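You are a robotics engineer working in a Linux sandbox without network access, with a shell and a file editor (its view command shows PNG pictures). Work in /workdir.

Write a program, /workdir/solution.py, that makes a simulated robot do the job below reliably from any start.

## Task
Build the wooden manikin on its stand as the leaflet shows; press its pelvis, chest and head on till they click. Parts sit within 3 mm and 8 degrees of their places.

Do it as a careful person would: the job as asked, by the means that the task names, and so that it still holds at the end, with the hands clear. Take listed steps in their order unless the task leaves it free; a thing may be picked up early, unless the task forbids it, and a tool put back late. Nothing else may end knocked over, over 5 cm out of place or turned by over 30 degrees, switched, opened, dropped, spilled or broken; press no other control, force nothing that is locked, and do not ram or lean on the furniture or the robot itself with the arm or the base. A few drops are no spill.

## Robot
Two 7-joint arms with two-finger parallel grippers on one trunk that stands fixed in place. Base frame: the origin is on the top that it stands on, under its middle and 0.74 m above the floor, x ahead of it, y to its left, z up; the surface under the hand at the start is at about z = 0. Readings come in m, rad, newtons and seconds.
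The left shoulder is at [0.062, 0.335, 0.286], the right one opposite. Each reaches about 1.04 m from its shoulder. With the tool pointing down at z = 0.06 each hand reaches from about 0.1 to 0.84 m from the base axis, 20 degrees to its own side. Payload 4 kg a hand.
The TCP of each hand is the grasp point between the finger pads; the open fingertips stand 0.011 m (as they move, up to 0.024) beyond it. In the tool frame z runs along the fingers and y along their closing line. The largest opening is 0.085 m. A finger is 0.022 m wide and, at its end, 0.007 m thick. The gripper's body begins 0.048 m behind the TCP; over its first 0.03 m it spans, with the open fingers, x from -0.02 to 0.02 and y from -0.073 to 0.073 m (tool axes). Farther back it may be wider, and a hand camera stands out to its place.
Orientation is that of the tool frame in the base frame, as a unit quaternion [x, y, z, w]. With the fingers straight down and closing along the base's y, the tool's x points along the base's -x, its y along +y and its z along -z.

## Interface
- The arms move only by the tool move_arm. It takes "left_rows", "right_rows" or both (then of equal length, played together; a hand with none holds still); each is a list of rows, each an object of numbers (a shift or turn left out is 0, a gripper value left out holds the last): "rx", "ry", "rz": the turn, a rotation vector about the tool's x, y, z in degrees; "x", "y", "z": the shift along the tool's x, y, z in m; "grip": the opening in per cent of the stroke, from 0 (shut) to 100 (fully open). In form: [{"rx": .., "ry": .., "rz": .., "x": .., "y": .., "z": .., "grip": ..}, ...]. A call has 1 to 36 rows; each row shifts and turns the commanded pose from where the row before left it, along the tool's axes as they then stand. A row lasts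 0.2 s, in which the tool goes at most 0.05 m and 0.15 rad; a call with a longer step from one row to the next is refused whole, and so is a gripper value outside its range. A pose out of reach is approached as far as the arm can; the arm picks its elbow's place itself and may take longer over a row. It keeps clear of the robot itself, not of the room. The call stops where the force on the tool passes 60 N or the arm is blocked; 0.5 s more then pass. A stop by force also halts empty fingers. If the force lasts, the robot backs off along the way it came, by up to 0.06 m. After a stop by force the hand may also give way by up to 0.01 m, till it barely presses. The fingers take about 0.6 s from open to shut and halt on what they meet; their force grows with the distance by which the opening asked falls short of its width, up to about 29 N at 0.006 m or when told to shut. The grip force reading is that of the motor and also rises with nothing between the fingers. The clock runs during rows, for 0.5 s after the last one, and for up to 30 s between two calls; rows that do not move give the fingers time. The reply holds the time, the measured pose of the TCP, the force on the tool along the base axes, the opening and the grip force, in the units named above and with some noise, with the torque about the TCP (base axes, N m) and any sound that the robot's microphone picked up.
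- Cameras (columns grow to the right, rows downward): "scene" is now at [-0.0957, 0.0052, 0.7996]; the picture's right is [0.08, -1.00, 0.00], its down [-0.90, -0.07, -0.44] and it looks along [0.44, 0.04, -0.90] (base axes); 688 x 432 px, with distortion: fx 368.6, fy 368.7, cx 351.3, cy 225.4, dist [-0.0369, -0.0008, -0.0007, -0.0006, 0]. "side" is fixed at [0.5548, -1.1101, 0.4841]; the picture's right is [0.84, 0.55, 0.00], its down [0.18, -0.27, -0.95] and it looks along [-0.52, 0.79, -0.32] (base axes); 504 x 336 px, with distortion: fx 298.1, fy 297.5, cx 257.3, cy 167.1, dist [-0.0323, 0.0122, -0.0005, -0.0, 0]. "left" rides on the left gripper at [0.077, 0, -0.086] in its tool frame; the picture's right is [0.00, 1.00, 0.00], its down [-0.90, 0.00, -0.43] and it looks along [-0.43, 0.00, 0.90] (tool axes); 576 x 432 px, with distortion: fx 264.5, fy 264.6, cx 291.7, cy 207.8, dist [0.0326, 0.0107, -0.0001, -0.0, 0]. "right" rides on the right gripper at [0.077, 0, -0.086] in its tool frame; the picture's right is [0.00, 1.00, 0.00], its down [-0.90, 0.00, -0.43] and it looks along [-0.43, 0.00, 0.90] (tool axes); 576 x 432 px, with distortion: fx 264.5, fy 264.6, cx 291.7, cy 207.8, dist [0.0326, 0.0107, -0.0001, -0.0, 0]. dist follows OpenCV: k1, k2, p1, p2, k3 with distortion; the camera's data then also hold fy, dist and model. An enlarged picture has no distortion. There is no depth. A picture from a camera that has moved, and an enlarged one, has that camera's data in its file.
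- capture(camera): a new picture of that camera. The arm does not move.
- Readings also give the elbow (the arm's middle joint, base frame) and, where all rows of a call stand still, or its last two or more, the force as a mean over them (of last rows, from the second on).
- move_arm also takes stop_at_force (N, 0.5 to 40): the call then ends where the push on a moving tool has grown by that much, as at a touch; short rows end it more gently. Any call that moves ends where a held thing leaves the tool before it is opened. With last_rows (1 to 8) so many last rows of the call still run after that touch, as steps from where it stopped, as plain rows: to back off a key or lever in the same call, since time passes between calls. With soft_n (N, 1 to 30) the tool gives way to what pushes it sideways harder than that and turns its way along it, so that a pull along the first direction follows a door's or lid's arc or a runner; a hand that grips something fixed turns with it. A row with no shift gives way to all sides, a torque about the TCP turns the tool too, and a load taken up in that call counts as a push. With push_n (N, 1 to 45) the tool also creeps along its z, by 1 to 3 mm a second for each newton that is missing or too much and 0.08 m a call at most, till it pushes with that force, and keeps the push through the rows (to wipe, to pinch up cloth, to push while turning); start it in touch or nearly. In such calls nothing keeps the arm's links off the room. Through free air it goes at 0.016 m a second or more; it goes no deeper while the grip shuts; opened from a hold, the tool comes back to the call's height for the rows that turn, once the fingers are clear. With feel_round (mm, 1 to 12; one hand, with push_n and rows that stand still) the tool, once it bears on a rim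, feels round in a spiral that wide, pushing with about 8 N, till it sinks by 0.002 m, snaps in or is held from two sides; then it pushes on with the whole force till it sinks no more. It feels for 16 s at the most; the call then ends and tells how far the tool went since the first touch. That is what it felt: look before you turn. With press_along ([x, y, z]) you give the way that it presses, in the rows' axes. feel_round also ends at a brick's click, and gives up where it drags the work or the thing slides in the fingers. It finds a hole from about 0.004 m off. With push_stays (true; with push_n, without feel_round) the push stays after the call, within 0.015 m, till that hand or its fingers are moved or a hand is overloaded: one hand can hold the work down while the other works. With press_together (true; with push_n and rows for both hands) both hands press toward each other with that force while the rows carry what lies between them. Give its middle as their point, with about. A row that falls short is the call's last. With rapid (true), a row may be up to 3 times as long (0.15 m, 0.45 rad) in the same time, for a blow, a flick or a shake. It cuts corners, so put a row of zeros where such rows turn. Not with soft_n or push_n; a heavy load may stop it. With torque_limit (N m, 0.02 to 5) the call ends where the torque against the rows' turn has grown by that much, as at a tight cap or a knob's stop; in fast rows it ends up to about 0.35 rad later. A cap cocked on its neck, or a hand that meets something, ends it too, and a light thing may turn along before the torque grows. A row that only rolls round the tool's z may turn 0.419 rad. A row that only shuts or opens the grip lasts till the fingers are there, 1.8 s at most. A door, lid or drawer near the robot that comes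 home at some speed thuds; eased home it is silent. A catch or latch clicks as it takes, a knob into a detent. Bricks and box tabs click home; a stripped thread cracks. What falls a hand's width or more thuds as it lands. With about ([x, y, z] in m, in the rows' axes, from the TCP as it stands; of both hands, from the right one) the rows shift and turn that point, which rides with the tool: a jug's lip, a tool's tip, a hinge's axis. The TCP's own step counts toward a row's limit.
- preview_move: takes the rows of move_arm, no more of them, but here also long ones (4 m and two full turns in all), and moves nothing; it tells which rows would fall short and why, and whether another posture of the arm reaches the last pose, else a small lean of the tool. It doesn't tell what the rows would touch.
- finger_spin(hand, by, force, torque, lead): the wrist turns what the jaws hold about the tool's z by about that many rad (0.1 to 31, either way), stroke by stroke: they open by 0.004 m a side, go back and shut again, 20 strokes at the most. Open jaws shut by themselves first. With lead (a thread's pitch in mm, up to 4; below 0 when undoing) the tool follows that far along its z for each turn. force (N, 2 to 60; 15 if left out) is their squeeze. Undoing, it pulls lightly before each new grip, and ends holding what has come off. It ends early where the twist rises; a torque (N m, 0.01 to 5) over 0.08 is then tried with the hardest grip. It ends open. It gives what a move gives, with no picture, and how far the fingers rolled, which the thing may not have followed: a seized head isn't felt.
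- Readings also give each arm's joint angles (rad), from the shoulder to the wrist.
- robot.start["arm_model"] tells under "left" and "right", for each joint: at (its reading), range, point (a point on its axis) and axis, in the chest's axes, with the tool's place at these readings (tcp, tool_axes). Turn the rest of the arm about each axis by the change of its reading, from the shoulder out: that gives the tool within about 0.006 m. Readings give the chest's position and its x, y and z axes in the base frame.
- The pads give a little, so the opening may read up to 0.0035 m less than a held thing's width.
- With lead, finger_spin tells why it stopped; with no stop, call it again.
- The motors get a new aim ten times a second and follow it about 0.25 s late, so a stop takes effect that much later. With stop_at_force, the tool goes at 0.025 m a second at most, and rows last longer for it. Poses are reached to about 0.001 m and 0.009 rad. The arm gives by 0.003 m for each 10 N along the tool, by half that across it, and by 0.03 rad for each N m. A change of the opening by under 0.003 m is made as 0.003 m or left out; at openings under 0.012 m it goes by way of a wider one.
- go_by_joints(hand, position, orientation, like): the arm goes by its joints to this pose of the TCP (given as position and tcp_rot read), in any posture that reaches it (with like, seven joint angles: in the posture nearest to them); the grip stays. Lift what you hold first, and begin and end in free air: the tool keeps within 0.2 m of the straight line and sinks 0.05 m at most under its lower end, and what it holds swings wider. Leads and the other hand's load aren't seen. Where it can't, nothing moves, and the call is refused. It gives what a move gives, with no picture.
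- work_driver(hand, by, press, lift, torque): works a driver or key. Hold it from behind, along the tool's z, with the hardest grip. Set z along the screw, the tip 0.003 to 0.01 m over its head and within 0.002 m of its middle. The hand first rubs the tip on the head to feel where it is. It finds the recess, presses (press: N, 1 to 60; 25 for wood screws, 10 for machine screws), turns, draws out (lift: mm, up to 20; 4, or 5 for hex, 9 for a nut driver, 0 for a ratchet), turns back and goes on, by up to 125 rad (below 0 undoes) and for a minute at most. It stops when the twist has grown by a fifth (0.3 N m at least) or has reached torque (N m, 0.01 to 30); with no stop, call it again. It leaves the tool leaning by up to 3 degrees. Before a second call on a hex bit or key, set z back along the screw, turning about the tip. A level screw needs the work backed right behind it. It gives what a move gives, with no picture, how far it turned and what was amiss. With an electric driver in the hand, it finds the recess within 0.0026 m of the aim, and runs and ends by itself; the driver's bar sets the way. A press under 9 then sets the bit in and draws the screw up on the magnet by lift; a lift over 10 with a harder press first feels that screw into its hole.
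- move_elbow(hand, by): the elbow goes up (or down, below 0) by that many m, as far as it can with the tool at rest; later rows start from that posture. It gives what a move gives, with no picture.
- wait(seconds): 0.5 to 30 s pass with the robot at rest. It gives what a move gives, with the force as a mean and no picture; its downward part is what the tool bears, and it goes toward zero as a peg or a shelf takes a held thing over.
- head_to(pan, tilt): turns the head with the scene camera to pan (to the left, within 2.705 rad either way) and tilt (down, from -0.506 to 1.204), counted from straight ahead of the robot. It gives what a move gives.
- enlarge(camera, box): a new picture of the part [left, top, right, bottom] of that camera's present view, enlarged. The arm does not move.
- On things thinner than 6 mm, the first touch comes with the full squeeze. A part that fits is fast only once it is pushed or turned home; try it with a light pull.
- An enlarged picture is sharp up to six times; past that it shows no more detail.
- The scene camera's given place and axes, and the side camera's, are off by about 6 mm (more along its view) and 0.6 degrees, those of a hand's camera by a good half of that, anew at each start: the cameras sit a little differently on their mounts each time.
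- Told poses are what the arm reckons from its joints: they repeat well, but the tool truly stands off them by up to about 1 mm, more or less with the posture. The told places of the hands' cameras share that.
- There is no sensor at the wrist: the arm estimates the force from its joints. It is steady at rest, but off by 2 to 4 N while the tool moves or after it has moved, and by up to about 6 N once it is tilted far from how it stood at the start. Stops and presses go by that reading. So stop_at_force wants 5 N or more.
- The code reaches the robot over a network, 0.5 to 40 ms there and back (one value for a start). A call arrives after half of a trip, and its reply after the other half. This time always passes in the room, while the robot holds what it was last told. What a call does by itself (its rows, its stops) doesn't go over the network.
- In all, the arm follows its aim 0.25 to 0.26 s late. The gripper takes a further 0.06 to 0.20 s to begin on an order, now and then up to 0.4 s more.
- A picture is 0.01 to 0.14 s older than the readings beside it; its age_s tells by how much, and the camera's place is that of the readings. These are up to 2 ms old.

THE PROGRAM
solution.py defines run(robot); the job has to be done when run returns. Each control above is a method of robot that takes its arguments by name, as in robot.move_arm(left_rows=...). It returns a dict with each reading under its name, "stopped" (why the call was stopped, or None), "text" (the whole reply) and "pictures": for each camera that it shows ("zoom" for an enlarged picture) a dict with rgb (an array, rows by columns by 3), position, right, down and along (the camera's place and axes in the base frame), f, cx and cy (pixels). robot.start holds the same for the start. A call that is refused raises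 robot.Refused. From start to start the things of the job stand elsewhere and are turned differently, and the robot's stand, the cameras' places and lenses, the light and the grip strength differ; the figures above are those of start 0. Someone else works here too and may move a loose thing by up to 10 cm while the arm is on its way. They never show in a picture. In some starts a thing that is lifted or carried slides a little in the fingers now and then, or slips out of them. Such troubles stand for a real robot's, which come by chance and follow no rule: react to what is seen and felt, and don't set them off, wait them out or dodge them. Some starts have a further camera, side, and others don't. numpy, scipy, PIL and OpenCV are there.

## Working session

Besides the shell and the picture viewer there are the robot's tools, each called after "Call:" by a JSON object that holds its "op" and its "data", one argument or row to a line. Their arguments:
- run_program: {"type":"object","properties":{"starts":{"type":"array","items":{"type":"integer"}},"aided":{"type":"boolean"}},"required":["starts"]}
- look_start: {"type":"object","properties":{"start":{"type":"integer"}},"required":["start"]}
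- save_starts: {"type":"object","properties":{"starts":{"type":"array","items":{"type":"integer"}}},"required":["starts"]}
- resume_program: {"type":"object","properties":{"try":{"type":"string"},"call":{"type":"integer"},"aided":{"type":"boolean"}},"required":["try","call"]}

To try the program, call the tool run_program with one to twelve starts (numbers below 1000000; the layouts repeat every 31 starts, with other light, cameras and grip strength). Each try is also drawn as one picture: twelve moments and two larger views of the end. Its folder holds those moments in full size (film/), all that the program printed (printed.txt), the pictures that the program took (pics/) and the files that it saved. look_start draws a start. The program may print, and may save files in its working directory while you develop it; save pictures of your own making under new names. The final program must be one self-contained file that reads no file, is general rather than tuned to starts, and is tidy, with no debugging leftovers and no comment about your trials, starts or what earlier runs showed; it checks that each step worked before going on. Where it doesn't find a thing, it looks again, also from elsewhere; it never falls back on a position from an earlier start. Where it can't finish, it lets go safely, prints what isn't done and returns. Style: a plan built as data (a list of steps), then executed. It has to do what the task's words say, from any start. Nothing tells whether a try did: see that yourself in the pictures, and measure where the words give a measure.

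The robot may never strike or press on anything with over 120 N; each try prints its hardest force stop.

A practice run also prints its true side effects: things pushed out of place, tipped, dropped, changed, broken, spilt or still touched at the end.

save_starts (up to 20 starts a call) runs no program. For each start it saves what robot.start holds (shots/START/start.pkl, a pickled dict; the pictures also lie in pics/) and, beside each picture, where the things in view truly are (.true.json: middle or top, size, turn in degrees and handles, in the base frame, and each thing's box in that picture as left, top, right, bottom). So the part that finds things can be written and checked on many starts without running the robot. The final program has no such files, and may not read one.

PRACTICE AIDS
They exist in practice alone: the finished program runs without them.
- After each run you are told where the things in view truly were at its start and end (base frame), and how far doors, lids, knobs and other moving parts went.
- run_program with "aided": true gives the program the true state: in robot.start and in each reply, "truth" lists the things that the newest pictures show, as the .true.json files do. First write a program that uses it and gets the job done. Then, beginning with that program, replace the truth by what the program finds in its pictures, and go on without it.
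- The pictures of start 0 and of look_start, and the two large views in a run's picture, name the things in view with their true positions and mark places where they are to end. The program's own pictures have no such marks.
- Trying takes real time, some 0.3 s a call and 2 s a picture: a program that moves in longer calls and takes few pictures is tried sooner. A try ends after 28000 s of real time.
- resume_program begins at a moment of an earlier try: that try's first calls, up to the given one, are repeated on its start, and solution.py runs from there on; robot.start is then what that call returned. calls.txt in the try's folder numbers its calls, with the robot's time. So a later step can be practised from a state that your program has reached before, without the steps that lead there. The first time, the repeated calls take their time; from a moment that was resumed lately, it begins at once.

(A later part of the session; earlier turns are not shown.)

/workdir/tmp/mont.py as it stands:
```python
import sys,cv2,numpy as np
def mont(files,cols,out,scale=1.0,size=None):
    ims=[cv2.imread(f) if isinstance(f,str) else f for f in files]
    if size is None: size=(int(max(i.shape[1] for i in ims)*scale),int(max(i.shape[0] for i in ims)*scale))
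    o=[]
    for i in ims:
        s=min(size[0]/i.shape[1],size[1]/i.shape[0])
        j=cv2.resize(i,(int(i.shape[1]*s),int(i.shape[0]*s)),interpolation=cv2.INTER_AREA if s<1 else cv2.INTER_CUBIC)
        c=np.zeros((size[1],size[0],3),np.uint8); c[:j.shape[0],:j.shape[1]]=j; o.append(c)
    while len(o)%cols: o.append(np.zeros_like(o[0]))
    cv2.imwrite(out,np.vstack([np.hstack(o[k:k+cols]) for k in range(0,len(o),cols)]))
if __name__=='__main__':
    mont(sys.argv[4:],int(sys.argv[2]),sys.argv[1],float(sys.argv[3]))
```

```bash
cd /workdir && cat dev/h_job.py | head -330
```

```text
from g_plan import *


# ---------------------------------------------------------------- the plan

@dataclass(eq=False)
class Put:
    """Puts a part on the peg or pegs of the parts under it. Figures are in mm, in the stand's axes."""
    kind: Kind
    side: float
    height: float
    peg: float                  # how far the peg stands up into the part
    on: tuple = ()              # the steps whose parts bear it; the stand, if none
    turned: bool = False
    snaps: bool = False
    drop: float = 0.6           # how far over its seat it is let go

    @property
    def seat(self):
        return frame(rot(EZ, np.pi * self.turned), np.array([self.side, 0, self.height]) * MM)

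    def stack(self):
        """This step and all whose parts bear its part."""
        return {self}.union(*(below.stack() for below in self.on))

    def do(self, builder):
        return builder.put(self)

    def __str__(self):
        return f"put on the {('', 'left ', 'right ')[int(np.sign(self.side))]}{self.kind.name}"


@dataclass(eq=False)
class Press:
    """Presses a part home till it clicks."""
    put: Put

    def do(self, builder):
        return builder.press(self.put)

    def __str__(self):
        return f"press the {self.put.kind.name} till it clicks"


@dataclass(eq=False)
class Chore:
    """A step that handles no part."""
    words: str
    do: callable

    def __str__(self):
        return self.words


def make_plan():
    feet = [Put(FOOT, side * 17, 0, 6.5) for side in (1, -1)]
    shins = [Put(SHIN, foot.side, 22, 10, (foot,)) for foot in feet]
    thighs = [Put(THIGH, shin.side, 83, 10, (shin,)) for shin in shins]
    pelvis = Put(PELVIS, 0, 146, 16, tuple(thighs), snaps=True)
    waist = Put(WAIST, 0, 179, 30, (pelvis,))
    chest = Put(CHEST, 0, 197, 12, (pelvis,), snaps=True)
    head = Put(HEAD, 0, 257, 11, (chest,), snaps=True)
    upper_arms = [Put(UPPER_ARM, side * 38, 235, 8.5, (chest,), side < 0) for side in (1, -1)]
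    forearms = [Put(FOREARM, np.sign(upper.side) * 93, 236.1, 10, (upper,), drop=2.0) for upper in upper_arms]
    return [Chore("find the stand", Builder.get_ready), Chore("find the parts", Builder.survey),
            *feet, *shins, *thighs, pelvis, Press(pelvis), waist, chest, Press(chest), head, Press(head), *upper_arms, *forearms,
            Chore("look the figure over", Builder.inspect), Chore("take the hands away", Builder.leave)]


# ---------------------------------------------------------------- taking and setting down

def yaw_of(pose):
    return np.arctan2(pose[1, 0] - pose[0, 1], pose[0, 0] + pose[1, 1])


def nearest_twin(pose, kind, like):
    """Of the poses in which a part looks the same, the one that is turned most like another."""
    twins = pose @ symmetries(kind)
    return twins[np.einsum("nij,ij->n", twins[:, :3, :3], like[:3, :3]).argmax()]


def skew(pose, kind, like):
    """By what angle a part is turned from a pose, as far as that shows."""
    return norm(offset(nearest_twin(pose, kind, like), like)[3:]) if kind.turns else angle_between(pose[:3, 2], like[:3, 2])


def apart(a, b):
    """The farthest that a point of a part moves between two poses."""
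    return norm(apply(a.pose, a.kind.core) - apply(b.pose, a.kind.core)).max()


def surroundings(body, margin=0.006):
    return body.middle + (body.skin[::20] - body.middle) * (1 + margin / body.kind.radius)


def likeliest(fits):
    """Of fits that are made as they are needed, the first, unless another is clearly better."""
    best = None
    for result in fits:
        if best is None or result.merit() > best.merit() + 10 + 0.1 * best.hits[:, 0].sum():
            best = result
        if best.accord() > 0.85:
            break
    return best


SLIPS = [(turn * DEG, drop * MM) for turn in (0, 15, -15, 30, -30, 50, -50, 75, -75) for drop in (0, 4, 9)]


class Handler:
    """Takes loose parts and sets them down."""

    def __init__(self, room):
        self.room = room
        self.lay = None             # the downward direction, in its own axes, of the part last taken

    def others(self, *bodies):
        return [body for body in self.room.loose + self.room.built if body not in bodies]

    def check_unmoved(self, arm, part):
        """Makes sure that the parts round this one still lie where they were seen."""
        near = [body for body in self.room.loose if norm(body.middle - part.middle) < 0.17]
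        view = self.room.look(arm, np.concatenate([surroundings(body) for body in near]))
        for body in near if view else []:
            points = apply(body.pose, body.kind.core)
            points = points[view.shows(points) & ~hidden(view.pose[:3, 3], points, view.screens, 0.004)]
            if len(points) > 0.5 * len(body.kind.core) and sample(view.wood, view.project(points)[None]).mean() < 0.5:
                raise Trouble(f"the {body.kind.name} is no longer where it was")

    def pick(self, grasp):
        room, arm, part = self.room, grasp.arm, grasp.part
        room.park(room.other(arm))
        arm.grip(grasp.gap)
        above, stage, tool = way_in(part.pose @ inverse(grasp.grip), hand_balls(grasp.gap), 0.045)
        arm.travel(grasp.posture, room.airspace(arm), above)
        self.check_unmoved(arm, part)
        views = [room.look(arm, surroundings(part))]
        arm.enter(stage)
        views.append(room.look(arm, surroundings(part)))
        result = fit([view for view in views if view], [part], [slack_at_rest(part) * (0.7, 0.7, 0.2, 0.3, 0.3, 0.4)], self.others(part))
        if result.support() < 0.5 or result.hits[-1, 0] < 0.4 * result.counts[-1, 0]:
            raise Trouble(f"the {part.kind.name} does not lie as it seemed to")
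        seen = result.bodies[0]
        tool = shift(seen.middle - part.middle) @ tool
        part.pose = seen.pose
        arm.slide(tool @ shift(-0.02 * EZ))
        arm.glide(tool, stop_at_force=8)
        if norm(arm.pose[:3, 3] - tool[:3, 3]) > 0.002:
            raise Trouble(f"the fingers met something beside the {part.kind.name}")
        arm.grip(0)
        if abs(arm.gap - grasp.width + 0.001) > 0.004:
            arm.grip(grasp.gap)
            raise Trouble(f"the fingers did not close on the {part.kind.name}")
        grip = inverse(arm.pose) @ part.pose
        grip[1, 3] += place(grasp.grip, part.kind.middle)[1] - place(grip, part.kind.middle)[1]
        arm.load = Body(part.kind, grip)
        room.loose.remove(part)
        self.lay = -part.pose[2, :3]
        arm.trail = [aloft(arm.aim, arm.tool_balls(), LEAST_LIFT)]
        arm.slide(raised(arm.aim, 0.012), step=0.004)
        arm.withdraw()
        self.check_load(arm)

    def fit_load(self, arm, views):
        """The held part, in the tool's axes, as the views show it; it may have turned and sunk between the pads."""
        views = [view.within(arm.pose) for view in views if view]
        others = [Body(body.kind, inverse(arm.pose) @ body.pose) for body in self.others()]
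        pinch, sag = shift((0, 0, finger_reach(arm.gap) - 0.008)), -arm.pose[2, :3] * (1, 0, 1)
        guesses = (shift(drop * sag) @ pinch @ frame(rot(EY, turn)) @ inverse(pinch) @ arm.load.pose for turn, drop in SLIPS)
        best = likeliest(fit(views, [Body(arm.load.kind, pose)], [spread((1.5, 1, 1.5), (3, 8, 3))], others, 0.003, 6) for pose in guesses)
        return best.bodies[0] if best.accord() > 0.65 else arm.load

    def check_load(self, arm):
        """Looks how the part sits in the fingers now; if it seems to have slid, the other hand's camera has a say."""
        if not arm.holding:
            raise Trouble(f"the {arm.load.kind.name} has left the fingers")
        room, points = self.room, surroundings(arm.carried, 0.012)
        views = [room.look(arm, points)]
        load = self.fit_load(arm, views)
        if apart(load, arm.load) > 0.003:
            views.append(room.watch(room.other(arm), points, views))
            room.park(room.other(arm))
            load = self.fit_load(arm, views)
        arm.load = load

    def delivery(self, arm, target):
        """How the held part gets to the target, if need be with thinner margins than were planned; or None."""
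        found = (Planner(self.room, arm, arm.carried, target, ease=ease).deliver(arm.load.pose, arm.gap + 0.001) for ease in (0, 1))
        return next(filter(None, found), None)

    def bring(self, arm, target):
        """Carries the part till it hovers over the target, and gives the delivery."""
        for _ in range(5):
            load, delivery = arm.load, self.delivery(arm, target)
            if delivery is None:
                break
            arm.travel(delivery.posture, self.room.airspace(arm), delivery.way[0])
            arm.enter(delivery.way[1])
            self.check_load(arm)
            if apart(arm.load, load) < 0.003:
                arm.enter(delivery.way[2])
                return delivery
            arm.withdraw()
        raise Trouble(f"the {arm.load.kind.name} cannot be brought to its place as it is held")

    def let_go(self, arm, gap):
        """Opens the fingers, and lays the hand's way out."""
        arm.grip(gap)
        arm.load = None
        arm.trail = way_in(arm.aim, hand_balls(gap), 0.05)[:2]

    def set_down(self, arm, target):
        room = self.room
        delivery = self.bring(arm, target)
        lowest = delivery.pose @ inverse(arm.load.pose)
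        arm.glide(raised(lowest, max(-0.0003, 0.0005 - room.ground().gap_at(lowest, hand_balls(delivery.gap)))), step=0.002, stop_at_force=5)
        if not arm.holding:
            raise Trouble(f"the {arm.load.kind.name} has left the fingers")
        part = arm.carried
        room.loose.append(part)
        self.let_go(arm, delivery.gap)
        arm.withdraw(1)
        views = [room.look(arm, surroundings(part, 0.012))]
        arm.withdraw()
        views.append(room.look(arm, surroundings(part, 0.012)))
        result = fit([view for view in views if view], [part], [slack_at_rest(part) * (1, 1, 0.3, 0.5, 0.5, 1)], self.others(part))
        if result.support() < 0.7:
            raise Trouble(f"the {part.kind.name} did not stay as it was set down")
        part.pose = result.bodies[0].pose

    def put_aside(self, arm):
        """Sets the held part down on any free spot."""
        self.check_load(arm)
        part = arm.carried
        for downs, lift, limit in (([self.lay], 0, 3), (part.kind.rests, 0, 5), ([self.lay], 0.003, 9), (part.kind.rests, 0.008, 20)):
            for _, rest in zip(range(100), resting_places(self.room, part, downs)):
                rest = Target(raised(rest.pose, lift), rest.rise, symmetries(part.kind))
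                delivery = self.delivery(arm, rest)
                if delivery is not None and delivery.cost < limit:
                    return self.set_down(arm, rest)
        raise Trouble(f"there is no place to set the {arm.load.kind.name} down")

    def free_hands(self):
        """Takes the hands back into the free air, and empties them."""
        for arm in self.room.arms:
            if not arm.holding:
                arm.load = None
            if arm.trail:
                self.room.make_way(arm)
                arm.withdraw()
        for arm in self.room.arms:
            if arm.holding:
                self.room.park(self.room.other(arm))
                self.put_aside(arm)


# ---------------------------------------------------------------- building

HOVER = 0.007       # over the peg while the part is measured
NEAR = 0.002        # over the peg while it is brought in line
ENTRY = 0.0035      # how far the peg is in when that is first checked
TOLERANCE, TURN_TOLERANCE = 0.003, 8 * DEG
PATIENCE = 6        # troubles that one step may have
MISHAPS = (Trouble, ArithmeticError, LookupError, ValueError, cv2.error)


class Builder(Handler):
    """Carries out the plan's steps."""

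    def __init__(self, room, plan):
        super().__init__(room)
        self.plan, self.done = plan, set()
        self.placed = {}            # for each step the part that it has put on
        self.clicks = {}            # for each step that was begun how many clicks were heard before it

    def pending(self):
        return [step for step in self.plan if step not in self.done]

    def get_ready(self):
        room = self.room
        room.raise_hands()
        room.find_stand()
        for arm in sorted(room.arms, key=lambda arm: -norm(arm.chain.shoulder - room.stand.middle)):
            room.calibrate(arm)

    def survey(self):
        self.room.survey([step.kind for step in self.plan if isinstance(step, Put) and step not in self.placed])

    def bearers(self, step):
        return [self.placed[below] for below in step.on] or [self.room.stand]

    def place_of(self, step, bearers):
        """Where the step's part belongs, by where the things that bear it are."""
        seats = [below.seat for below in step.on] or [np.eye(4)]
        tips = [place(body.pose @ inverse(seat) @ step.seat, step.peg * MM * EZ) for body, seat in zip(bearers, seats)]
        yaw = yaw_of(self.room.stand.pose @ step.seat)
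        if bearers[0].kind in (STAND, PELVIS, CHEST):
            bearer_yaw = yaw_of(bearers[0].pose @ inverse(seats[0]) @ step.seat)
            yaw = bearer_yaw + np.clip(wrap(yaw - bearer_yaw), -DEG, DEG)
        lean = turn_onto(EZ, bearers[0].pose[:3, 2]) if bearers[0].kind is UPPER_ARM else np.eye(3)
        return frame(lean @ rot(EZ, yaw), np.mean(tips, 0)) @ shift(-step.peg * MM * EZ)

    def target_of(self, step):
        return Target(self.place_of(step, self.bearers(step)), step.peg * MM + HOVER, symmetries(step.kind))

    def choose(self, step, target):
        """A grasp that brings a part of the step's kind to its place, or at least to where that gets easier."""
        parts = [body for body in self.room.loose if body.kind is step.kind]
        if not parts:
            raise Trouble(f"no {step.kind.name} is to be seen")
        best = best_grasp(self.room, parts, target)
        for part in parts:
            if best is None or best.cost > 7:
                best = best_detour(self.room, part, target, 16 if best is None else best.cost - 2) or best
        if best is None:
            neighbours = sorted(self.room.loose, key=lambda body: min(norm(body.middle - part.middle) for part in parts))
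            for neighbour in neighbours[:len(parts) + 2]:
                best = best or best_detour(self.room, neighbour, limit=20)
        if best is None:
            raise Trouble(f"no hand can take the {step.kind.name}")
        return best

    def joint_points(self, step, part):
        """Points of a part and of what bears it, as far as they lie round the joint."""
        points = np.concatenate([surroundings(body) for body in [part] + self.bearers(step)])
        return points[norm(points - part.pose[:3, 3]) < 0.06]

    def measure(self, step, part, bearers, views, slack):
        """Fits a part and what bears it to the same pictures."""
        spreads = [slack] + [spread(1, 0.2 if body.kind is STAND else (0.7, 0.7, 1.5)) for body in bearers]
```

```bash
cd /workdir && sed -n 330,600p dev/h_job.py
```

```text
        spreads = [slack] + [spread(1, 0.2 if body.kind is STAND else (0.7, 0.7, 1.5)) for body in bearers]
        others = self.others(self.placed.get(step), *self.bearers(step))
        return fit([view for view in views if view], [part] + bearers, spreads, others, 0.003)

    def sight(self, arm, step):
        """Measures the hovering part against its peg, from as many sides as it takes."""
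        room, part, watcher = self.room, arm.carried, self.room.other(arm)
        points = self.joint_points(step, part)
        seated = raised(arm.aim, -step.peg * MM - HOVER)
        keep_off = np.concatenate([np.c_[apply(pose, HAND_BULK[:, :3]), HAND_BULK[:, 3]] for pose in (seated, seated @ shift(-0.05 * EZ))])
        peg = place(room.stand.pose, (np.array([step.on[0].side if len(step.on) > 1 else step.side, 0, step.height + step.peg])) * MM)
        views, slack = [], spread((1.5, 1.5, 2.5), 4)
        for _ in range(3):
            views += filter(None, [room.watch(watcher, points, views, keep_off)])
            both = views + [room.look(arm, points)]
            result = self.measure(step, part, self.bearers(step), both, slack)
            if result.accord() < 0.7:
                slid = Body(step.kind, arm.pose @ self.fit_load(arm, both).pose)
                result = self.measure(step, slid, self.bearers(step), both, slack)
            if min(result.accord(0), result.accord(1)) > 0.7 and result.doubt(peg) < 0.0001 + step.kind.play / 5:
                break
        if min(result.accord(0), result.accord(1)) < 0.45:
            raise Trouble(f"the {step.kind.name} or its peg is not where it should be")
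        return result

    def settle(self, arm, goal, play):
        """Brings the held part's mouth over the goal more finely than the arm's least step, by trying till it lands well."""
        start, origin = arm.exact_pose(), arm.pose
        aim, mouth, detour = goal @ inverse(arm.load.pose), arm.load.pose[:3, 3], []
        for tries in range(25):
            arm.slide(*detour, aim)
            now = arm.exact_pose()
            now = frame(now[:3, :3] @ start[:3, :3].T @ origin[:3, :3], origin[:3, 3] + now[:3, 3] - start[:3, 3])
            miss = (goal[:3, 3] - place(now, mouth)) * (1, 1, 0)
            off = np.abs(miss) > play * (0.4 + 0.02 * tries)
            if not off.any():
                break
            aim = shift(0.4 * miss * off) @ aim
            detour = [shift(off * self.room.rng.uniform(0.0012, 0.003, 3) * self.room.rng.choice((-1, 1), 3)) @ aim]
        return now

    def height_left(self, arm, step, bearers):
        """How far the held part still stands over its seat."""
        if not arm.holding:
            raise Trouble(f"the {step.kind.name} has left the fingers")
        points = self.joint_points(step, arm.carried)
        part, *bearers = self.measure(step, arm.carried, bearers, [self.room.look(each, points) for each in self.room.arms],
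                                      spread((0.5, 0.5, 2), 2)).bodies
        return part.pose[2, 3] - self.place_of(step, bearers)[2, 3]

    def thread(self, arm, step, feeling):
        """Lowers the hovering part over its peg; gives it as it will sit there, or None if it did not go on."""
        part, *bearers = self.sight(arm, step).bodies
        arm.load = Body(step.kind, inverse(arm.pose) @ part.pose)
        home = self.place_of(step, bearers)
        home = frame(rot(EZ, yaw_of(part.pose)), home[:3, 3]) if step.kind.turns == 0 else nearest_twin(home, step.kind, part.pose)
        now = self.settle(arm, home @ shift((step.peg * MM + NEAR) * EZ), step.kind.play)
        left = place(now, arm.load.pose[:3, 3])[2] - home[2, 3]
        arm.trail.append(raised(arm.aim, HOVER - NEAR))
        for height in (step.peg * MM - ENTRY, step.drop * MM):
            if left > height + 0.0005:
                arm.glide(shift((height - left) * home[:3, 2]) @ arm.aim, step=0.003, stop_at_force=6)
                left = self.height_left(arm, step, bearers)
            if left > height + 0.0022 and feeling and arm.force[2] > 4:
                arm.push(8, feel_round=2, press_along=(-arm.pose[2, :3]).tolist())
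                left = self.height_left(arm, step, bearers)
            if left > height + 0.0022:
                arm.withdraw(1)
                return None
        return Body(step.kind, home)

    def seat(self, arm, step, target):
        """Puts the held part on its peg and lets it go; gives views of it there."""
        room = self.room
        self.clicks[step] = room.link.clicks
        delivery = self.bring(arm, target)
        part = next(filter(None, (self.thread(arm, step, tries and step.kind is not FOREARM) for tries in range(4))), None)
        if part is None:
            raise Trouble(f"the {step.kind.name} does not go on its peg")
        self.note(step, part)
        self.let_go(arm, delivery.gap)
        arm.withdraw(1)
        views = [room.look(each, self.joint_points(step, part)) for each in room.arms]
        room.make_way(arm)
        arm.withdraw()
        return [view for view in views if view]

    def note(self, step, part):
        """Takes note that the step's part is on."""
        part.pose = nearest_twin(part.pose, step.kind, self.room.stand.pose @ step.seat)
        self.placed[step] = part
        self.room.built.append(part)

    def reopen(self, step):
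        """Takes note that the step's part is not in its place."""
        self.room.built.remove(self.placed.pop(step))
        self.done -= {each for each in self.plan if getattr(each, "put", each) is step}

    def locate(self, step, part, views):
        """Fits a part on the figure; a forearm may be turned on its peg."""
        turns = (0, 30, -30, 60, -60, 90) if step.kind is FOREARM else (0,)
        guesses = (Body(step.kind, part.pose @ frame(rot(EZ, turn * DEG))) for turn in turns)
        slack = spread((0.7, 0.7, 2), (2, 2, 8 if step.kind is FOREARM else 2))
        return likeliest(self.measure(step, guess, self.bearers(step), views, slack) for guess in guesses)

    def check_seat(self, step, views):
        """Tells whether a part sits as it should, with more views where it seems not to. One that sits askew counts as loose again."""
        room, part = self.room, self.placed[step]
        for arm in [None] + room.arms:
            if arm is not None:
                room.park(room.other(arm))
                views = views + list(filter(None, [room.watch(arm, surroundings(part), views)]))
            result = self.locate(step, part, views)
            seen, *bearers = result.bodies
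            home = self.place_of(step, bearers)
            off = norm((seen.pose[:3, 3] - home[:3, 3]) * (1, 1, 0.5 if step.snaps else 1))
            right = off < TOLERANCE and skew(seen.pose, step.kind, home) < TURN_TOLERANCE
            if right and result.accord() > 0.7:
                break
        if result.accord() < 0.5:
            self.reopen(step)
            raise Trouble(f"the {step.kind.name} did not stay on its peg")
        part.pose = nearest_twin(seen.pose, step.kind, room.stand.pose @ step.seat)
        for body, fitted in zip(self.bearers(step), bearers):
            if body.kind is not STAND:
                body.pose = fitted.pose
        if not right:
            self.reopen(step)
            room.loose.append(part)
        return right

    def put(self, step):
        """Brings a part to its place, if need be by way of another spot."""
        views = []
        for _ in range(8):
            if step in self.placed and self.check_seat(step, views):
                return
            target = self.target_of(step)
            grasp = self.choose(step, target)
            self.pick(grasp)
            if grasp.target is target:
                views = self.seat(grasp.arm, step, target)
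            else:
                self.set_down(grasp.arm, grasp.target)
        raise Trouble(f"the {step.kind.name} does not get to its place")

    def press(self, step):
        """Pushes on the part's top with the shut fingertips, harder and harder, till the click is heard."""
        room, part = self.room, self.placed[step]
        top = place(part.pose, part.kind.corners[:, 2].max() * EZ)
        tools = frame(rot(EZ, np.arange(24) * 15 * DEG) @ rot(EY, np.pi), top + (finger_reach(0) + 0.03) * EZ)
        for arm in sorted(room.arms, key=lambda arm: arm.rough_postures(tools, READY)[1].min()):
            room.park(room.other(arm))
            arm.grip(0)
            if arm.visit(tools, np.zeros(len(tools)), room.airspace(arm)):
                break
        else:
            raise Trouble(f"no hand gets over the {part.kind.name}")
        arm.enter(raised(arm.aim, -0.027))
        for force in (12, 20, 28, 36, 44):
            arm.push(force)
            if room.link.clicks > self.clicks[step]:
                break
        arm.withdraw()
        if room.link.clicks == self.clicks[step]:
            views = [room.watch(arm, self.joint_points(step, part), [])]
            seen, *bearers = self.measure(step, part, self.bearers(step), views, spread((0.5, 0.5, 2), 2)).bodies
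            if seen.pose[2, 3] - self.place_of(step, bearers)[2, 3] > 0.0006:
                raise Trouble(f"the {part.kind.name} does not click")
        part.pose[2, 3] = self.place_of(step, self.bearers(step))[2, 3]

    def review(self):
        """Looks at the figure, from more sides while a part is in doubt, and takes up again the steps whose parts are gone."""
        room, parts = self.room, dict(self.placed)
        for step in self.pending()[:1]:
            if step in self.clicks and step not in parts:
                parts[step] = Body(step.kind, self.target_of(step).pose)
        views, unsure, fits = [], list(parts), {}
        for arm in room.arms * 2:
            if unsure:
                room.park(room.other(arm))
                views += filter(None, [room.watch(arm, np.concatenate([surroundings(parts[step]) for step in unsure]), views)])
                fits.update({step: self.locate(step, parts[step], views) for step in unsure})
                borne = {below for step in fits if fits[step].accord() > 0.72 for below in step.stack()}
                unsure = [step for step in unsure if step not in borne]
        gone = [step for step in unsure if any(below in unsure and fits[below].accord() < 0.4 for below in step.stack())]
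        for step in parts:
            if step not in self.placed:
                if step not in unsure:
                    self.note(step, fits[step].bodies[0])
            elif step in gone:
                self.reopen(step)

    def inspect(self):
        """Makes sure that all parts are on, and that the forearms, which turn freely, have stayed as they were put."""
        count = len(self.placed)
        self.review()
        if len(self.placed) < count or not all(self.check_seat(step, []) for step in list(self.placed) if step.kind is FOREARM):
            raise Trouble("a part has left its place")

    def leave(self):
        for arm in self.room.arms:
            self.room.park(arm)

    def recover(self):
        """After a trouble: frees the hands and looks at everything anew."""
        self.free_hands()
        if self.plan[0] in self.done:
            self.review()
            self.survey()

    def give_up(self):
        """Sets down what is held if that can be done, and says what is left."""
        for action in (self.free_hands, self.free_hands, self.leave):
            try:
                action()
            except MISHAPS as trouble:
                print(f"While letting go: {trouble}.")
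        print("Not done: " + "; ".join(str(step) for step in self.pending()) + ".")

    def work(self):
        troubles, upset = Counter(), False
        while self.pending():
            step = self.pending()[0]
            try:
                if upset:
                    self.recover()
                    upset = False
                else:
                    step.do(self)
                    self.done.add(step)
            except MISHAPS as trouble:
                print(f"Trouble at '{step}': {trouble}.")
                troubles[step] += 1
                upset = True
                if troubles[step] > PATIENCE:
                    return self.give_up()
        print("The manikin is built.")


def run(robot):
    Builder(Room(robot), make_plan()).work()
```

```bash
cd /workdir && cat dev/f_room.py; cat dev/dbg.py
```

```text
from e_arm import *


# ---------------------------------------------------------------- the room

def box_between(low, high):
    return shift((np.array(low) + high) / 2), (np.array(high) - low) / 2


def viewpoints(arm, eyes, target, rolls, aside=0.0):
    """Tool poses that put the camera at the eyes, with the target in the part of the picture that the fingers leave free."""
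    along = unit(target - eyes)
    right = unit(np.cross(along, EZ) - 0.001 * EY)
    axes = np.stack([right, np.cross(along, right), along], -1) @ rot(EZ, rolls) @ rot(EX, -17 * DEG) @ rot(EY, aside)
    return frame(axes, eyes) @ inverse(arm.mount)


def direction(azimuth, elevation):
    return np.stack(np.broadcast_arrays(np.cos(azimuth) * np.cos(elevation), np.sin(azimuth) * np.cos(elevation), np.sin(elevation)), -1)


TABLE = box_between((-1, -2, -0.5), (2, 2, 0))
MAST_FOOT = box_between((-0.1, -0.047, 0), (0.072, 0.047, 0.11))
MAST = np.r_[np.c_[np.linspace((-0.01, 0, 0.1), (-0.12, 0, 0.8), 24), np.full(24, 0.036)], [(-0.12, 0, 0.82, 0.13)]]


class Room:
    """The robot, what it knows of its surroundings, and how it looks at them."""

    def __init__(self, robot):
        self.link, self.rng = Link(robot), np.random.default_rng(0)
        self.arms = [Arm(self.link, hand, self.rng) for hand in HANDS]
        self.stand = None
        self.loose, self.built = [], []     # the parts that lie about, and those that sit in their places
        self.clutter = np.zeros((0, 3))     # points of other things on the table
        self.boards = []
        self.furniture = [box_between((0.68, -2, 0), (2, 2, 2)), box_between((0.4, -2, 0), (1, 2, 0.28))]
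        self.unseen = [box_between((-0.05, -2, 0), (1, 2, 0.18))]

    def other(self, arm):
        return self.arms[arm is self.arms[0]]

    def ground(self):
        return Obstacles([TABLE] + self.boards, points=self.disc())

    def things(self, arm, without=(), extra=(), parked=False):
        """Everything but the ground that an arm must keep off, with the other arm as it stands or parked."""
        bodies = [body for body in self.loose + self.built + list(extra) if body not in without]
        if self.other(arm).load is not None and not parked:
            bodies.append(self.other(arm).carried)
        points = [self.clutter] + [body.skin for body in bodies]
        if self.stand is not None:
            points.append(self.stand.skin[self.stand.skin[:, 2] > STAND_HEIGHT + 0.001])
        balls = np.concatenate([MAST, arm.column, self.other(arm).balls(HOME if parked else None)])
        return Obstacles([MAST_FOOT] + self.furniture + self.unseen, balls, np.concatenate(points))

    def disc(self):
        return self.stand.skin[self.stand.skin[:, 2] < STAND_HEIGHT + 0.001]

    def airspace(self, arm, parked=False):
        """The bounds for long moves, which also keep out of the layer in which a part may have come to stand unseen."""
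        return self.things(arm, parked=parked).plus([box_between((-0.05, -2, -1), (2, 2, 0.075))])

    def look(self, arm, points=None, box=None):
        """An enlarged view of the points from where the hand is, or None if they are out of sight."""
        box = arm.camera.box_round(arm.pose @ arm.mount, points) if box is None else box
        if box is None:
            return None
        picture = arm.camera.enlarge(box)
        screens = np.concatenate([MAST] + [each.balls(fine=True) for each in self.arms])
        return View(picture, arm.pose @ arm.mount, arm.camera.tint, screens)

    def peer(self, arm, eye, target, scatter=0.04, rolls=(0, np.pi), aside=0.0):
        """Brings the hand's camera near the eye, looking at the target; tells whether that could be done."""
        moves = self.rng.normal(0, 1, (150, 3)) * np.linspace(0, 2 * scatter, 150)[:, None]
        turns = self.rng.normal(0, 1, 150) * np.linspace(0, 0.5, 150)
        tools = viewpoints(arm, eye + moves, target, self.rng.choice(rolls, 150) + turns, aside)
        return arm.visit(tools, norm(moves) / scatter + 2 * np.abs(turns), self.airspace(arm))

    def watch(self, arm, points, taken, keep_off=np.zeros((0, 4))):
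        """A view of the points from the side, across the directions that are taken already; None if there is none to be had."""
        target, count = points.mean(0), 2500
        nearest = 0.13 + 1.1 * norm(points - target).max()
        azimuth, elevation, distance = self.rng.uniform((-np.pi, 8 * DEG, nearest), (np.pi, 50 * DEG, nearest + 0.22), (count, 3)).T
        eyes = target + distance[:, None] * direction(azimuth, elevation)
        tools = viewpoints(arm, eyes, target, self.rng.uniform(-np.pi, np.pi, count), self.rng.uniform(-25, 25, count) * DEG)
        costs = 8 * distance + 2 * np.abs(elevation - 22 * DEG)
        for view in taken:
            alike = np.cos(azimuth - np.arctan2(*(view.pose[:2, 3] - target[:2])[::-1])) ** 2
            costs += 3 * alike + 2 * alike ** 4
        obstacles = self.airspace(arm).plus(balls=keep_off)
        free = np.flatnonzero(arm.within_reach(tools))
        free = free[obstacles.gap_at(tools[free], HAND_BULK) > 0.02] if len(free) else free
        screens = np.concatenate([MAST, arm.column, self.other(arm).balls(fine=True)])
        few = points[::1 + len(points) // 40]
        costs[free] += [6 * hidden(eyes[i], few, screens).mean() for i in free]
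        return self.look(arm, points) if len(free) and arm.visit(tools[free], costs[free], obstacles) else None

    def park(self, arm):
        arm.travel(HOME, self.airspace(arm))

    def make_way(self, arm):
        """Parks the other arm, so that this one can withdraw."""
        try:
            self.park(self.other(arm))
        except NoWay:
            if Obstacles([], self.other(arm).balls()).gap_at(np.array(arm.trail), HAND_BULK).min() < 0.005:
                raise

    # Getting ready.

    def raise_hands(self):
        for arm in self.arms:
            high = frame(arm.pose[:3, :3], np.maximum(arm.pose[:3, 3], (-1, -1, 0.36)))
            if norm(high[:3, 3] - arm.pose[:3, 3]) > 0.005:
                arm.slide(high, step=0.03)

    def find_stand(self):
        """Looks over the table from several places till the stand's white soles show."""
        grid = Grid((-0.05, -1, 0), (0.7, 1.1, 0), 0.004)
        for x, y in ((0.2, 0.25), (0.2, -0.1), (0.25, 0.6), (0.35, 0.1), (0.35, 0.45), (0.25, -0.45)):
            arm = self.arms[y < 0]
            self.park(self.other(arm))
            if not self.peer(arm, np.array([x, y, 0.55]), np.array([0.27, y, 0])):
                continue
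            for spot in dark_discs(self.look(arm, box=np.r_[0, 0, arm.camera.size]), grid):
                guess = shift((*spot, STAND_HEIGHT))
                view = self.look(arm, apply(guess, STAND.pieces[0]))
                pose = view and match_marks(view, guess, np.arange(0, 180, 5) * DEG)
                if pose is not None:
                    self.stand = Body(STAND, frame(rot(EZ, np.arctan2(pose[1, 0], pose[0, 0])), (*pose[:2, 3], STAND_HEIGHT)))
                    x, y = pose[:2, 3]
                    self.furniture = [box_between((x + 0.47, -2, 0), (2, 2, 2)), box_between((-1, y + 0.97, 0), (2, 2, 2)),
                                      box_between((-0.05, -2, 0), (1, y - 0.47, 0.16)),
                                      box_between((0.42, -2, 0), (1, y - 0.47, 0.28))]
                    self.unseen = [box_between((0, y - 0.5, 0), (1, y + 0.5, 0.09)),
                                   box_between((x + 0.21, y - 0.35, 0), (1, y + 0.35, 0.28))]
                    return
        raise Trouble("the stand is not to be seen")

    def calibrate(self, arm):
        """Finds how the hand's camera sits on its mount, from views of the stand's soles."""
        self.park(self.other(arm))
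        target = place(self.stand.pose, SOLE_MARKS.mean((0, 1)))
        toward = np.arctan2(*(arm.chain.shoulder - target)[1::-1])
        far = norm((arm.chain.shoulder - target)[:2]) > 0.65
        sightings, tints = [], []
        for distance, azimuth, elevation, roll, aside in CALIBRATION:
            eye = target + distance * direction(toward + azimuth * DEG / (1 + far), (elevation - 12 * far) * DEG)
            if not self.peer(arm, eye, target, 0.03, [roll * DEG], aside * DEG):
                continue
            view = self.look(arm, apply(self.stand.pose, STAND.pieces[0] * 1.15))
            pose = view and match_marks(view, self.stand.pose, [0])
            if pose is not None:
                sightings.append((arm.pose, inverse(view.pose) @ pose))
                ring = apply(pose, STAND.pieces[0][:40] * (1.2, 1.2, 1))
                tints.append([sample(hue, view.project(ring[view.shows(ring)])[None])[0] for hue in view.hues])
        if len(sightings) < 4:
            raise Trouble(f"the {arm.hand} camera does not see the stand well enough")
        arm.camera.tint = arm.camera.tint + np.median(np.concatenate(tints, 1), 1)
        tools, seen = np.array(sightings).swapaxes(0, 1)
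        marks = SOLE_MARKS[:, ::12].reshape(-1, 3)
        wanted = apply(seen, marks)

        def misfit(x):
            stand = nudged(self.stand.pose, np.r_[x[6:9], 0, 0, x[9]])
            local = apply(inverse(tools @ nudged(arm.mount, x[:6])) @ stand, marks)
            across = local[..., :2] * wanted[..., 2:] / local[..., 2:] - wanted[..., :2]
            middle = across.mean(1, keepdims=True)
            return np.r_[middle.ravel() / 0.0005, (across - middle).ravel() / 0.0002, x[:6] / spread(5, 0.6), x[8] / 0.001]

        x = least_squares(misfit, np.zeros(10), x_scale=0.001, loss="soft_l1").x
        arm.mount, self.stand.pose = nudged(arm.mount, x[:6]), nudged(self.stand.pose, np.r_[x[6:8], 0, 0, 0, x[9]])

    def overview(self, scatter):
        """Views of the whole table round the stand, from near and far."""
        views = []
        y = self.stand.pose[1, 3]
        for ahead, left in OVERVIEW + self.rng.normal(0, scatter, (len(OVERVIEW), 2)):
            arm = self.arms[bool(y + left < 0)]
            self.park(self.other(arm))
            if self.peer(arm, np.array([ahead, y + left, 0.49 + 2 * scatter]), np.array([0.25, y + 0.9 * left, 0])):
                views += [self.look(arm, box=box) for box in arm.camera.halves()]
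        return views

    def survey(self, wanted):
        """Finds the parts that lie about, and what stands round them; while some are missing, it looks again from elsewhere."""
        y, views = self.stand.pose[1, 3], []
        for scatter, more in ((0, 0), (0.05, 0.12)):
            views += self.overview(scatter)
            grid = Grid((0.04 - more, y - 0.47 - more), (0.52 + more / 2, y + 0.42), 0.002)
            self.loose, wood = find_parts(views, grid, wanted, self.built)
            if len(self.loose) == len(wanted):
                break
        self.boards, pegs = find_boards(views, grid, self.loose + self.built)
        self.clutter = np.concatenate([wood[(wood[:, 1] < y + 0.38) & (wood[:, 0] > 0.03)], pegs])
        leaflet = find_leaflet(views, self.stand)
        self.unseen = [self.unseen[-1] if leaflet is None else leaflet]


# Distance, azimuth from the arm's side, elevation, roll, and how far aside the picture shows the stand.
CALIBRATION = ((0.38, 0, 70, 0, 0), (0.25, -40, 60, 0, 25), (0.36, -50, 50, 60, -25), (0.25, 0, 45, 90, 0),
               (0.37, 0, 45, 0, 25), (0.25, 45, 55, -60, -25), (0.36, 50, 55, -90, 10), (0.27, 10, 75, -20, -10))
OVERVIEW = ((0.12, -0.34), (0.4, -0.34), (0.4, -0.12), (0.12, -0.12), (0.12, 0.12), (0.4, 0.12), (0.4, 0.34), (0.12, 0.34))
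"""Development wrapper: logs calls and fits."""
import sys,time,pickle,traceback,functools,os
sys.path.insert(0,'/workdir/tmp')
import numpy as np, cv2
cv2.setNumThreads(1)
from mont import mont
np.set_printoptions(precision=2,suppress=True,linewidth=200)
T0=time.time(); F=None; DEPTH=[0]; N=[0]; NF=[0]; STATE={}
def P(*a):
    global F
    if F is None: F=open('log.txt','w')
    print(f'{time.time()-T0:5.0f} c{N[0]:<4d}'+' '*DEPTH[0],*a,file=F,flush=True)
def short(x):
    if hasattr(x,'hand') and hasattr(x,'chain'): return x.hand
    if hasattr(x,'kind') and hasattr(x,'middle'): return f'{x.kind.name}@{x.middle*1e3}'
    if type(x).__name__ in('Put','Press'): return str(x)
    if type(x).__name__=='Grasp':
        t=x.part.pose@np.linalg.inv(x.grip)
        return f'G({x.arm.hand} {short(x.part)} w{x.width*1e3:.1f} gap{x.gap*1e3:.1f} cost{x.cost:.1f} z{t[:3,2]} rise{x.target.rise*1e3:.0f})'
    if isinstance(x,float): return '%.4f'%x
    return ''
def dump(name):
    M=STATE['M']; b=STATE.get('builder')
    if b is None: return
    class Pk(pickle.Pickler):
        def persistent_id(s,o):
            if isinstance(o,M['Kind']): return o.name
            if o is b.room.link.robot: return 'robot'
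            if isinstance(o,np.ndarray) and o.ndim==3 and o.dtype==np.uint8: return 'img'
            if isinstance(o,M['Chore']): return 'chore'+o.words
    os.makedirs('states',exist_ok=True); Pk(open(f'states/{name}.pkl','wb')).dump(b)
def load(M,path,robot=None):
    kinds={k.name:k for k in M['KINDS']+(M['STAND'],)}; kinds.update({'chore'+s.words:s for s in M['make_plan']() if isinstance(s,M['Chore'])})
    class Up(pickle.Unpickler):
        def persistent_load(s,p): return robot if p=='robot' else np.zeros((1,1,3),np.uint8) if p=='img' else kinds[p]
        def find_class(s,mod,name):
            if mod=='full':
                o=M[name.split('.')[0]]
                for n in name.split('.')[1:]: o=getattr(o,n)
                return o
            return super().find_class(mod,name)
    b=Up(open(path,'rb')).load()
    if robot is not None: b.room.link.state.update(robot.start)
    return b
def trace(cls,name):
    f=getattr(cls,name)
    @functools.wraps(f)
    def g(self,*a,**k):
        if name in('put','press','inspect','recover'): STATE['builder']=self; dump('s%d'%N[0])
        P(name,*[short(x) for x in a]); DEPTH[0]+=1
        try: return f(self,*a,**k)
        except Exception as e:
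            if not getattr(e,'told',0):
                e.told=1; P('!!',type(e).__name__,e)
                if type(e).__name__ not in('Trouble','NoWay'): P(traceback.format_exc())
                dump('t%d'%N[0])
            raise
        finally: DEPTH[0]-=1
    setattr(cls,name,g)
def install(M,pics=True):
    """M: dict of module globals that hold the names."""
    STATE['M']=M; Link=M['Link']; call=Link.call
    def call2(self,control,**k):
        N[0]+=1; STATE['link']=self
        try: r=call(self,control,**k)
        except Exception as e:
            P('  > REFUSED',control,e,{a:(np.array(b) if isinstance(b,list) and not a.endswith('rows') else '') for a,b in k.items()},k.get('hand'),np.array(self.state.get(str(k.get('hand'))+'_joint angles')),np.array(self.state.get(str(k.get('hand'))+'_position'))); raise
        odd=[l for l in r.get('text','').split('\n') if not l.startswith(('left_','right_','chest','head','t:','heard','stopped')) and 'joints allow' not in l] if control in('move_arm','go_by_joints') else []
        if odd: P('   ODD',odd)
        snd=[l for l in r.get('text','').split('\n') if 'heard' in l.lower()]
        if 'feel_round' in k: P('   TEXT',{a:b for a,b in r.items() if not a.startswith(('left','right','chest','head','pictures','text','truth'))},[l for l in r['text'].split('\n') if not l.startswith(('left','right','chest','head'))])
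        if r.get('stopped') or snd or 'stop_at_force' in k or 'push_n' in k:
            h=k.get('hand') or ('left' if 'left_rows' in k else 'right')
            P('  >',control,h,{a:b for a,b in k.items() if not a.endswith('rows') and a not in('position','orientation','like')},r.get('stopped'),snd,'pos',np.array(r[h+'_position'])*1e3,'F',np.array(r[h+'_contact_force']))
        return r
    Link.call=call2
    for c,names in (('Room','find_stand calibrate survey'),('Handler','pick check_load bring let_go set_down put_aside free_hands'),('Builder','choose sight settle thread seat put press recover inspect review check_seat reopen note')):
        for n in names.split():
            if n in vars(M[c]): trace(M[c],n)
    B=M['Builder']; hl=B.height_left
    def hl2(self,arm,step,bearers):
        r=hl(self,arm,step,bearers); P('height_left %.1f'%(r*1e3),'exact',arm.exact_pose()[:3,3]*1e3); return r
    B.height_left=hl2
    H=M['Handler']; cl=H.check_load
    def cl2(self,arm):
        a=arm.load; cl(self,arm); b=arm.load; R=arm.pose[:3,:3]
        d=1e3*R@(b.middle-a.middle); r=np.degrees(M['offset'](b.pose,a.pose)[3:])
        if np.linalg.norm(d)>1.5 or np.linalg.norm(r)>4: P('SLID',a.kind.name,d,r)
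    H.check_load=cl2
    R=M['Room']; sv=R.survey; ov=R.overview; got=[]
    def ov2(self,*a):
        v=ov(self,*a); got.extend(v); return v
    def sv2(self,wanted):
        got.clear(); sv(self,wanted); P('found',len(self.loose),'of',len(wanted),'views',len(got),[k.name for k in set(wanted) if wanted.count(k)>sum(b.kind is k for b in self.loose)])
        K=M['KINDS']; STATE['ns']=STATE.get('ns',0)+1
        pickle.dump(dict(views=[dict(rgb=v.rgb,f=v.focal,cx=v.centre[0],cy=v.centre[1],pose=v.pose,tint=v.tint,screens=v.screens) for v in got] if STATE['ns']>1 else [],stand=self.stand.pose,
          wanted=[K.index(k) for k in wanted],loose=[(K.index(b.kind),b.pose) for b in self.loose],built=[(K.index(b.kind),b.pose) for b in self.built],boards=self.boards,clutter=self.clutter,unseen=self.unseen,furniture=self.furniture),open('sv%d.pkl'%STATE['ns'],'wb'))
    wt=R.watch
    def wt2(self,arm,*a):
        v=wt(self,arm,*a)
        if v is None: P('NOVIEW',arm.hand); dump('w%d'%N[0])
        return v
    R.watch=wt2
    R.survey=sv2; R.overview=ov2
    st=B.settle
    def st2(self,arm,goal,play):
        n=N[0]; r=st(self,arm,goal,play); P('settled in',(N[0]-n-1)//2-1,'miss',1e3*(goal[:3,3]-M['place'](r,arm.load.pose[:3,3])),'rot',np.degrees(M['offset'](goal,r@arm.load.pose)[3:]),'exact',arm.exact_pose()[:3,3]*1e3); return r
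    B.settle=st2
    fit=M['fit']; offset=M['offset']
    def fit2(views,bodies,spreads,*a,**k):
        r=fit(views,bodies,spreads,*a,**k)
        r.first=list(bodies); who=sys._getframe(1).f_code.co_name
        if who in('identify','match_marks'): return r
        if not QUIET[0]: show(r,bodies,who)
        return r
    lk=M['likeliest']; QUIET=[0]
    def lk2(fits):
        got=[]
        def each():
            for f in fits: got.append(f); yield f
        QUIET[0]=1
        try: r=lk(each())
        finally: QUIET[0]=0
        who=sys._getframe(1).f_code.co_name
        show(got[0],got[0].first,who)
        if r is not got[0]: show(r,got[0].first,who+' ALT%d/%d'%([g is r for g in got].index(True),len(got)))
        return r
    M['likeliest']=lk2
    def show(r,bodies,who):
        views=r.views
        NF[0]+=1
        P(f'fit{NF[0]}',who,' | '.join(f'{b.kind.name} d{np.round(1e3*(n.middle-b.middle),1)} r{np.round(np.degrees(offset(n.pose,b.pose)[3:]),1)} '+','.join('%d-%d/%d'%(h,m,c) for h,m,c in zip(r.hits[:,i],r.misses[:,i],r.counts[:,i]))+' a%.2f'%r.accord(i) for i,(b,n) in enumerate(zip(bodies,r.bodies))),
          'doubt %.3f'%(1e3*r.doubt(r.bodies[0].pose[:3,3])) if len(bodies)>1 else '')
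        if pics and views:
            ims=[]
            for v in r.views:
                im=v.rgb[...,::-1].copy(); im=(255*(im/255.)**0.7).astype(np.uint8)
                for b in r.bodies:
                    tr=M['mark_outline'] if b.kind is M['STAND'] else M['outline']
                    p,_=tr(v,b,np.zeros(im.shape[:2],np.uint8))
                    if len(p):
                        hid=M['hidden'](v.pose[:3,3],p,v.screens)
                        for q,h in zip(v.project(p),hid): cv2.circle(im,tuple((q.clip(-1e4,1e4)*16).astype(int).tolist()),16,(255,0,0) if h else (0,255,0),-1,cv2.LINE_AA,4)
                ims.append(im)
            os.makedirs('fits',exist_ok=True); mont(ims,len(ims),f'fits/{NF[0]}.jpg',size=(480,400))
    M['fit']=fit2
```

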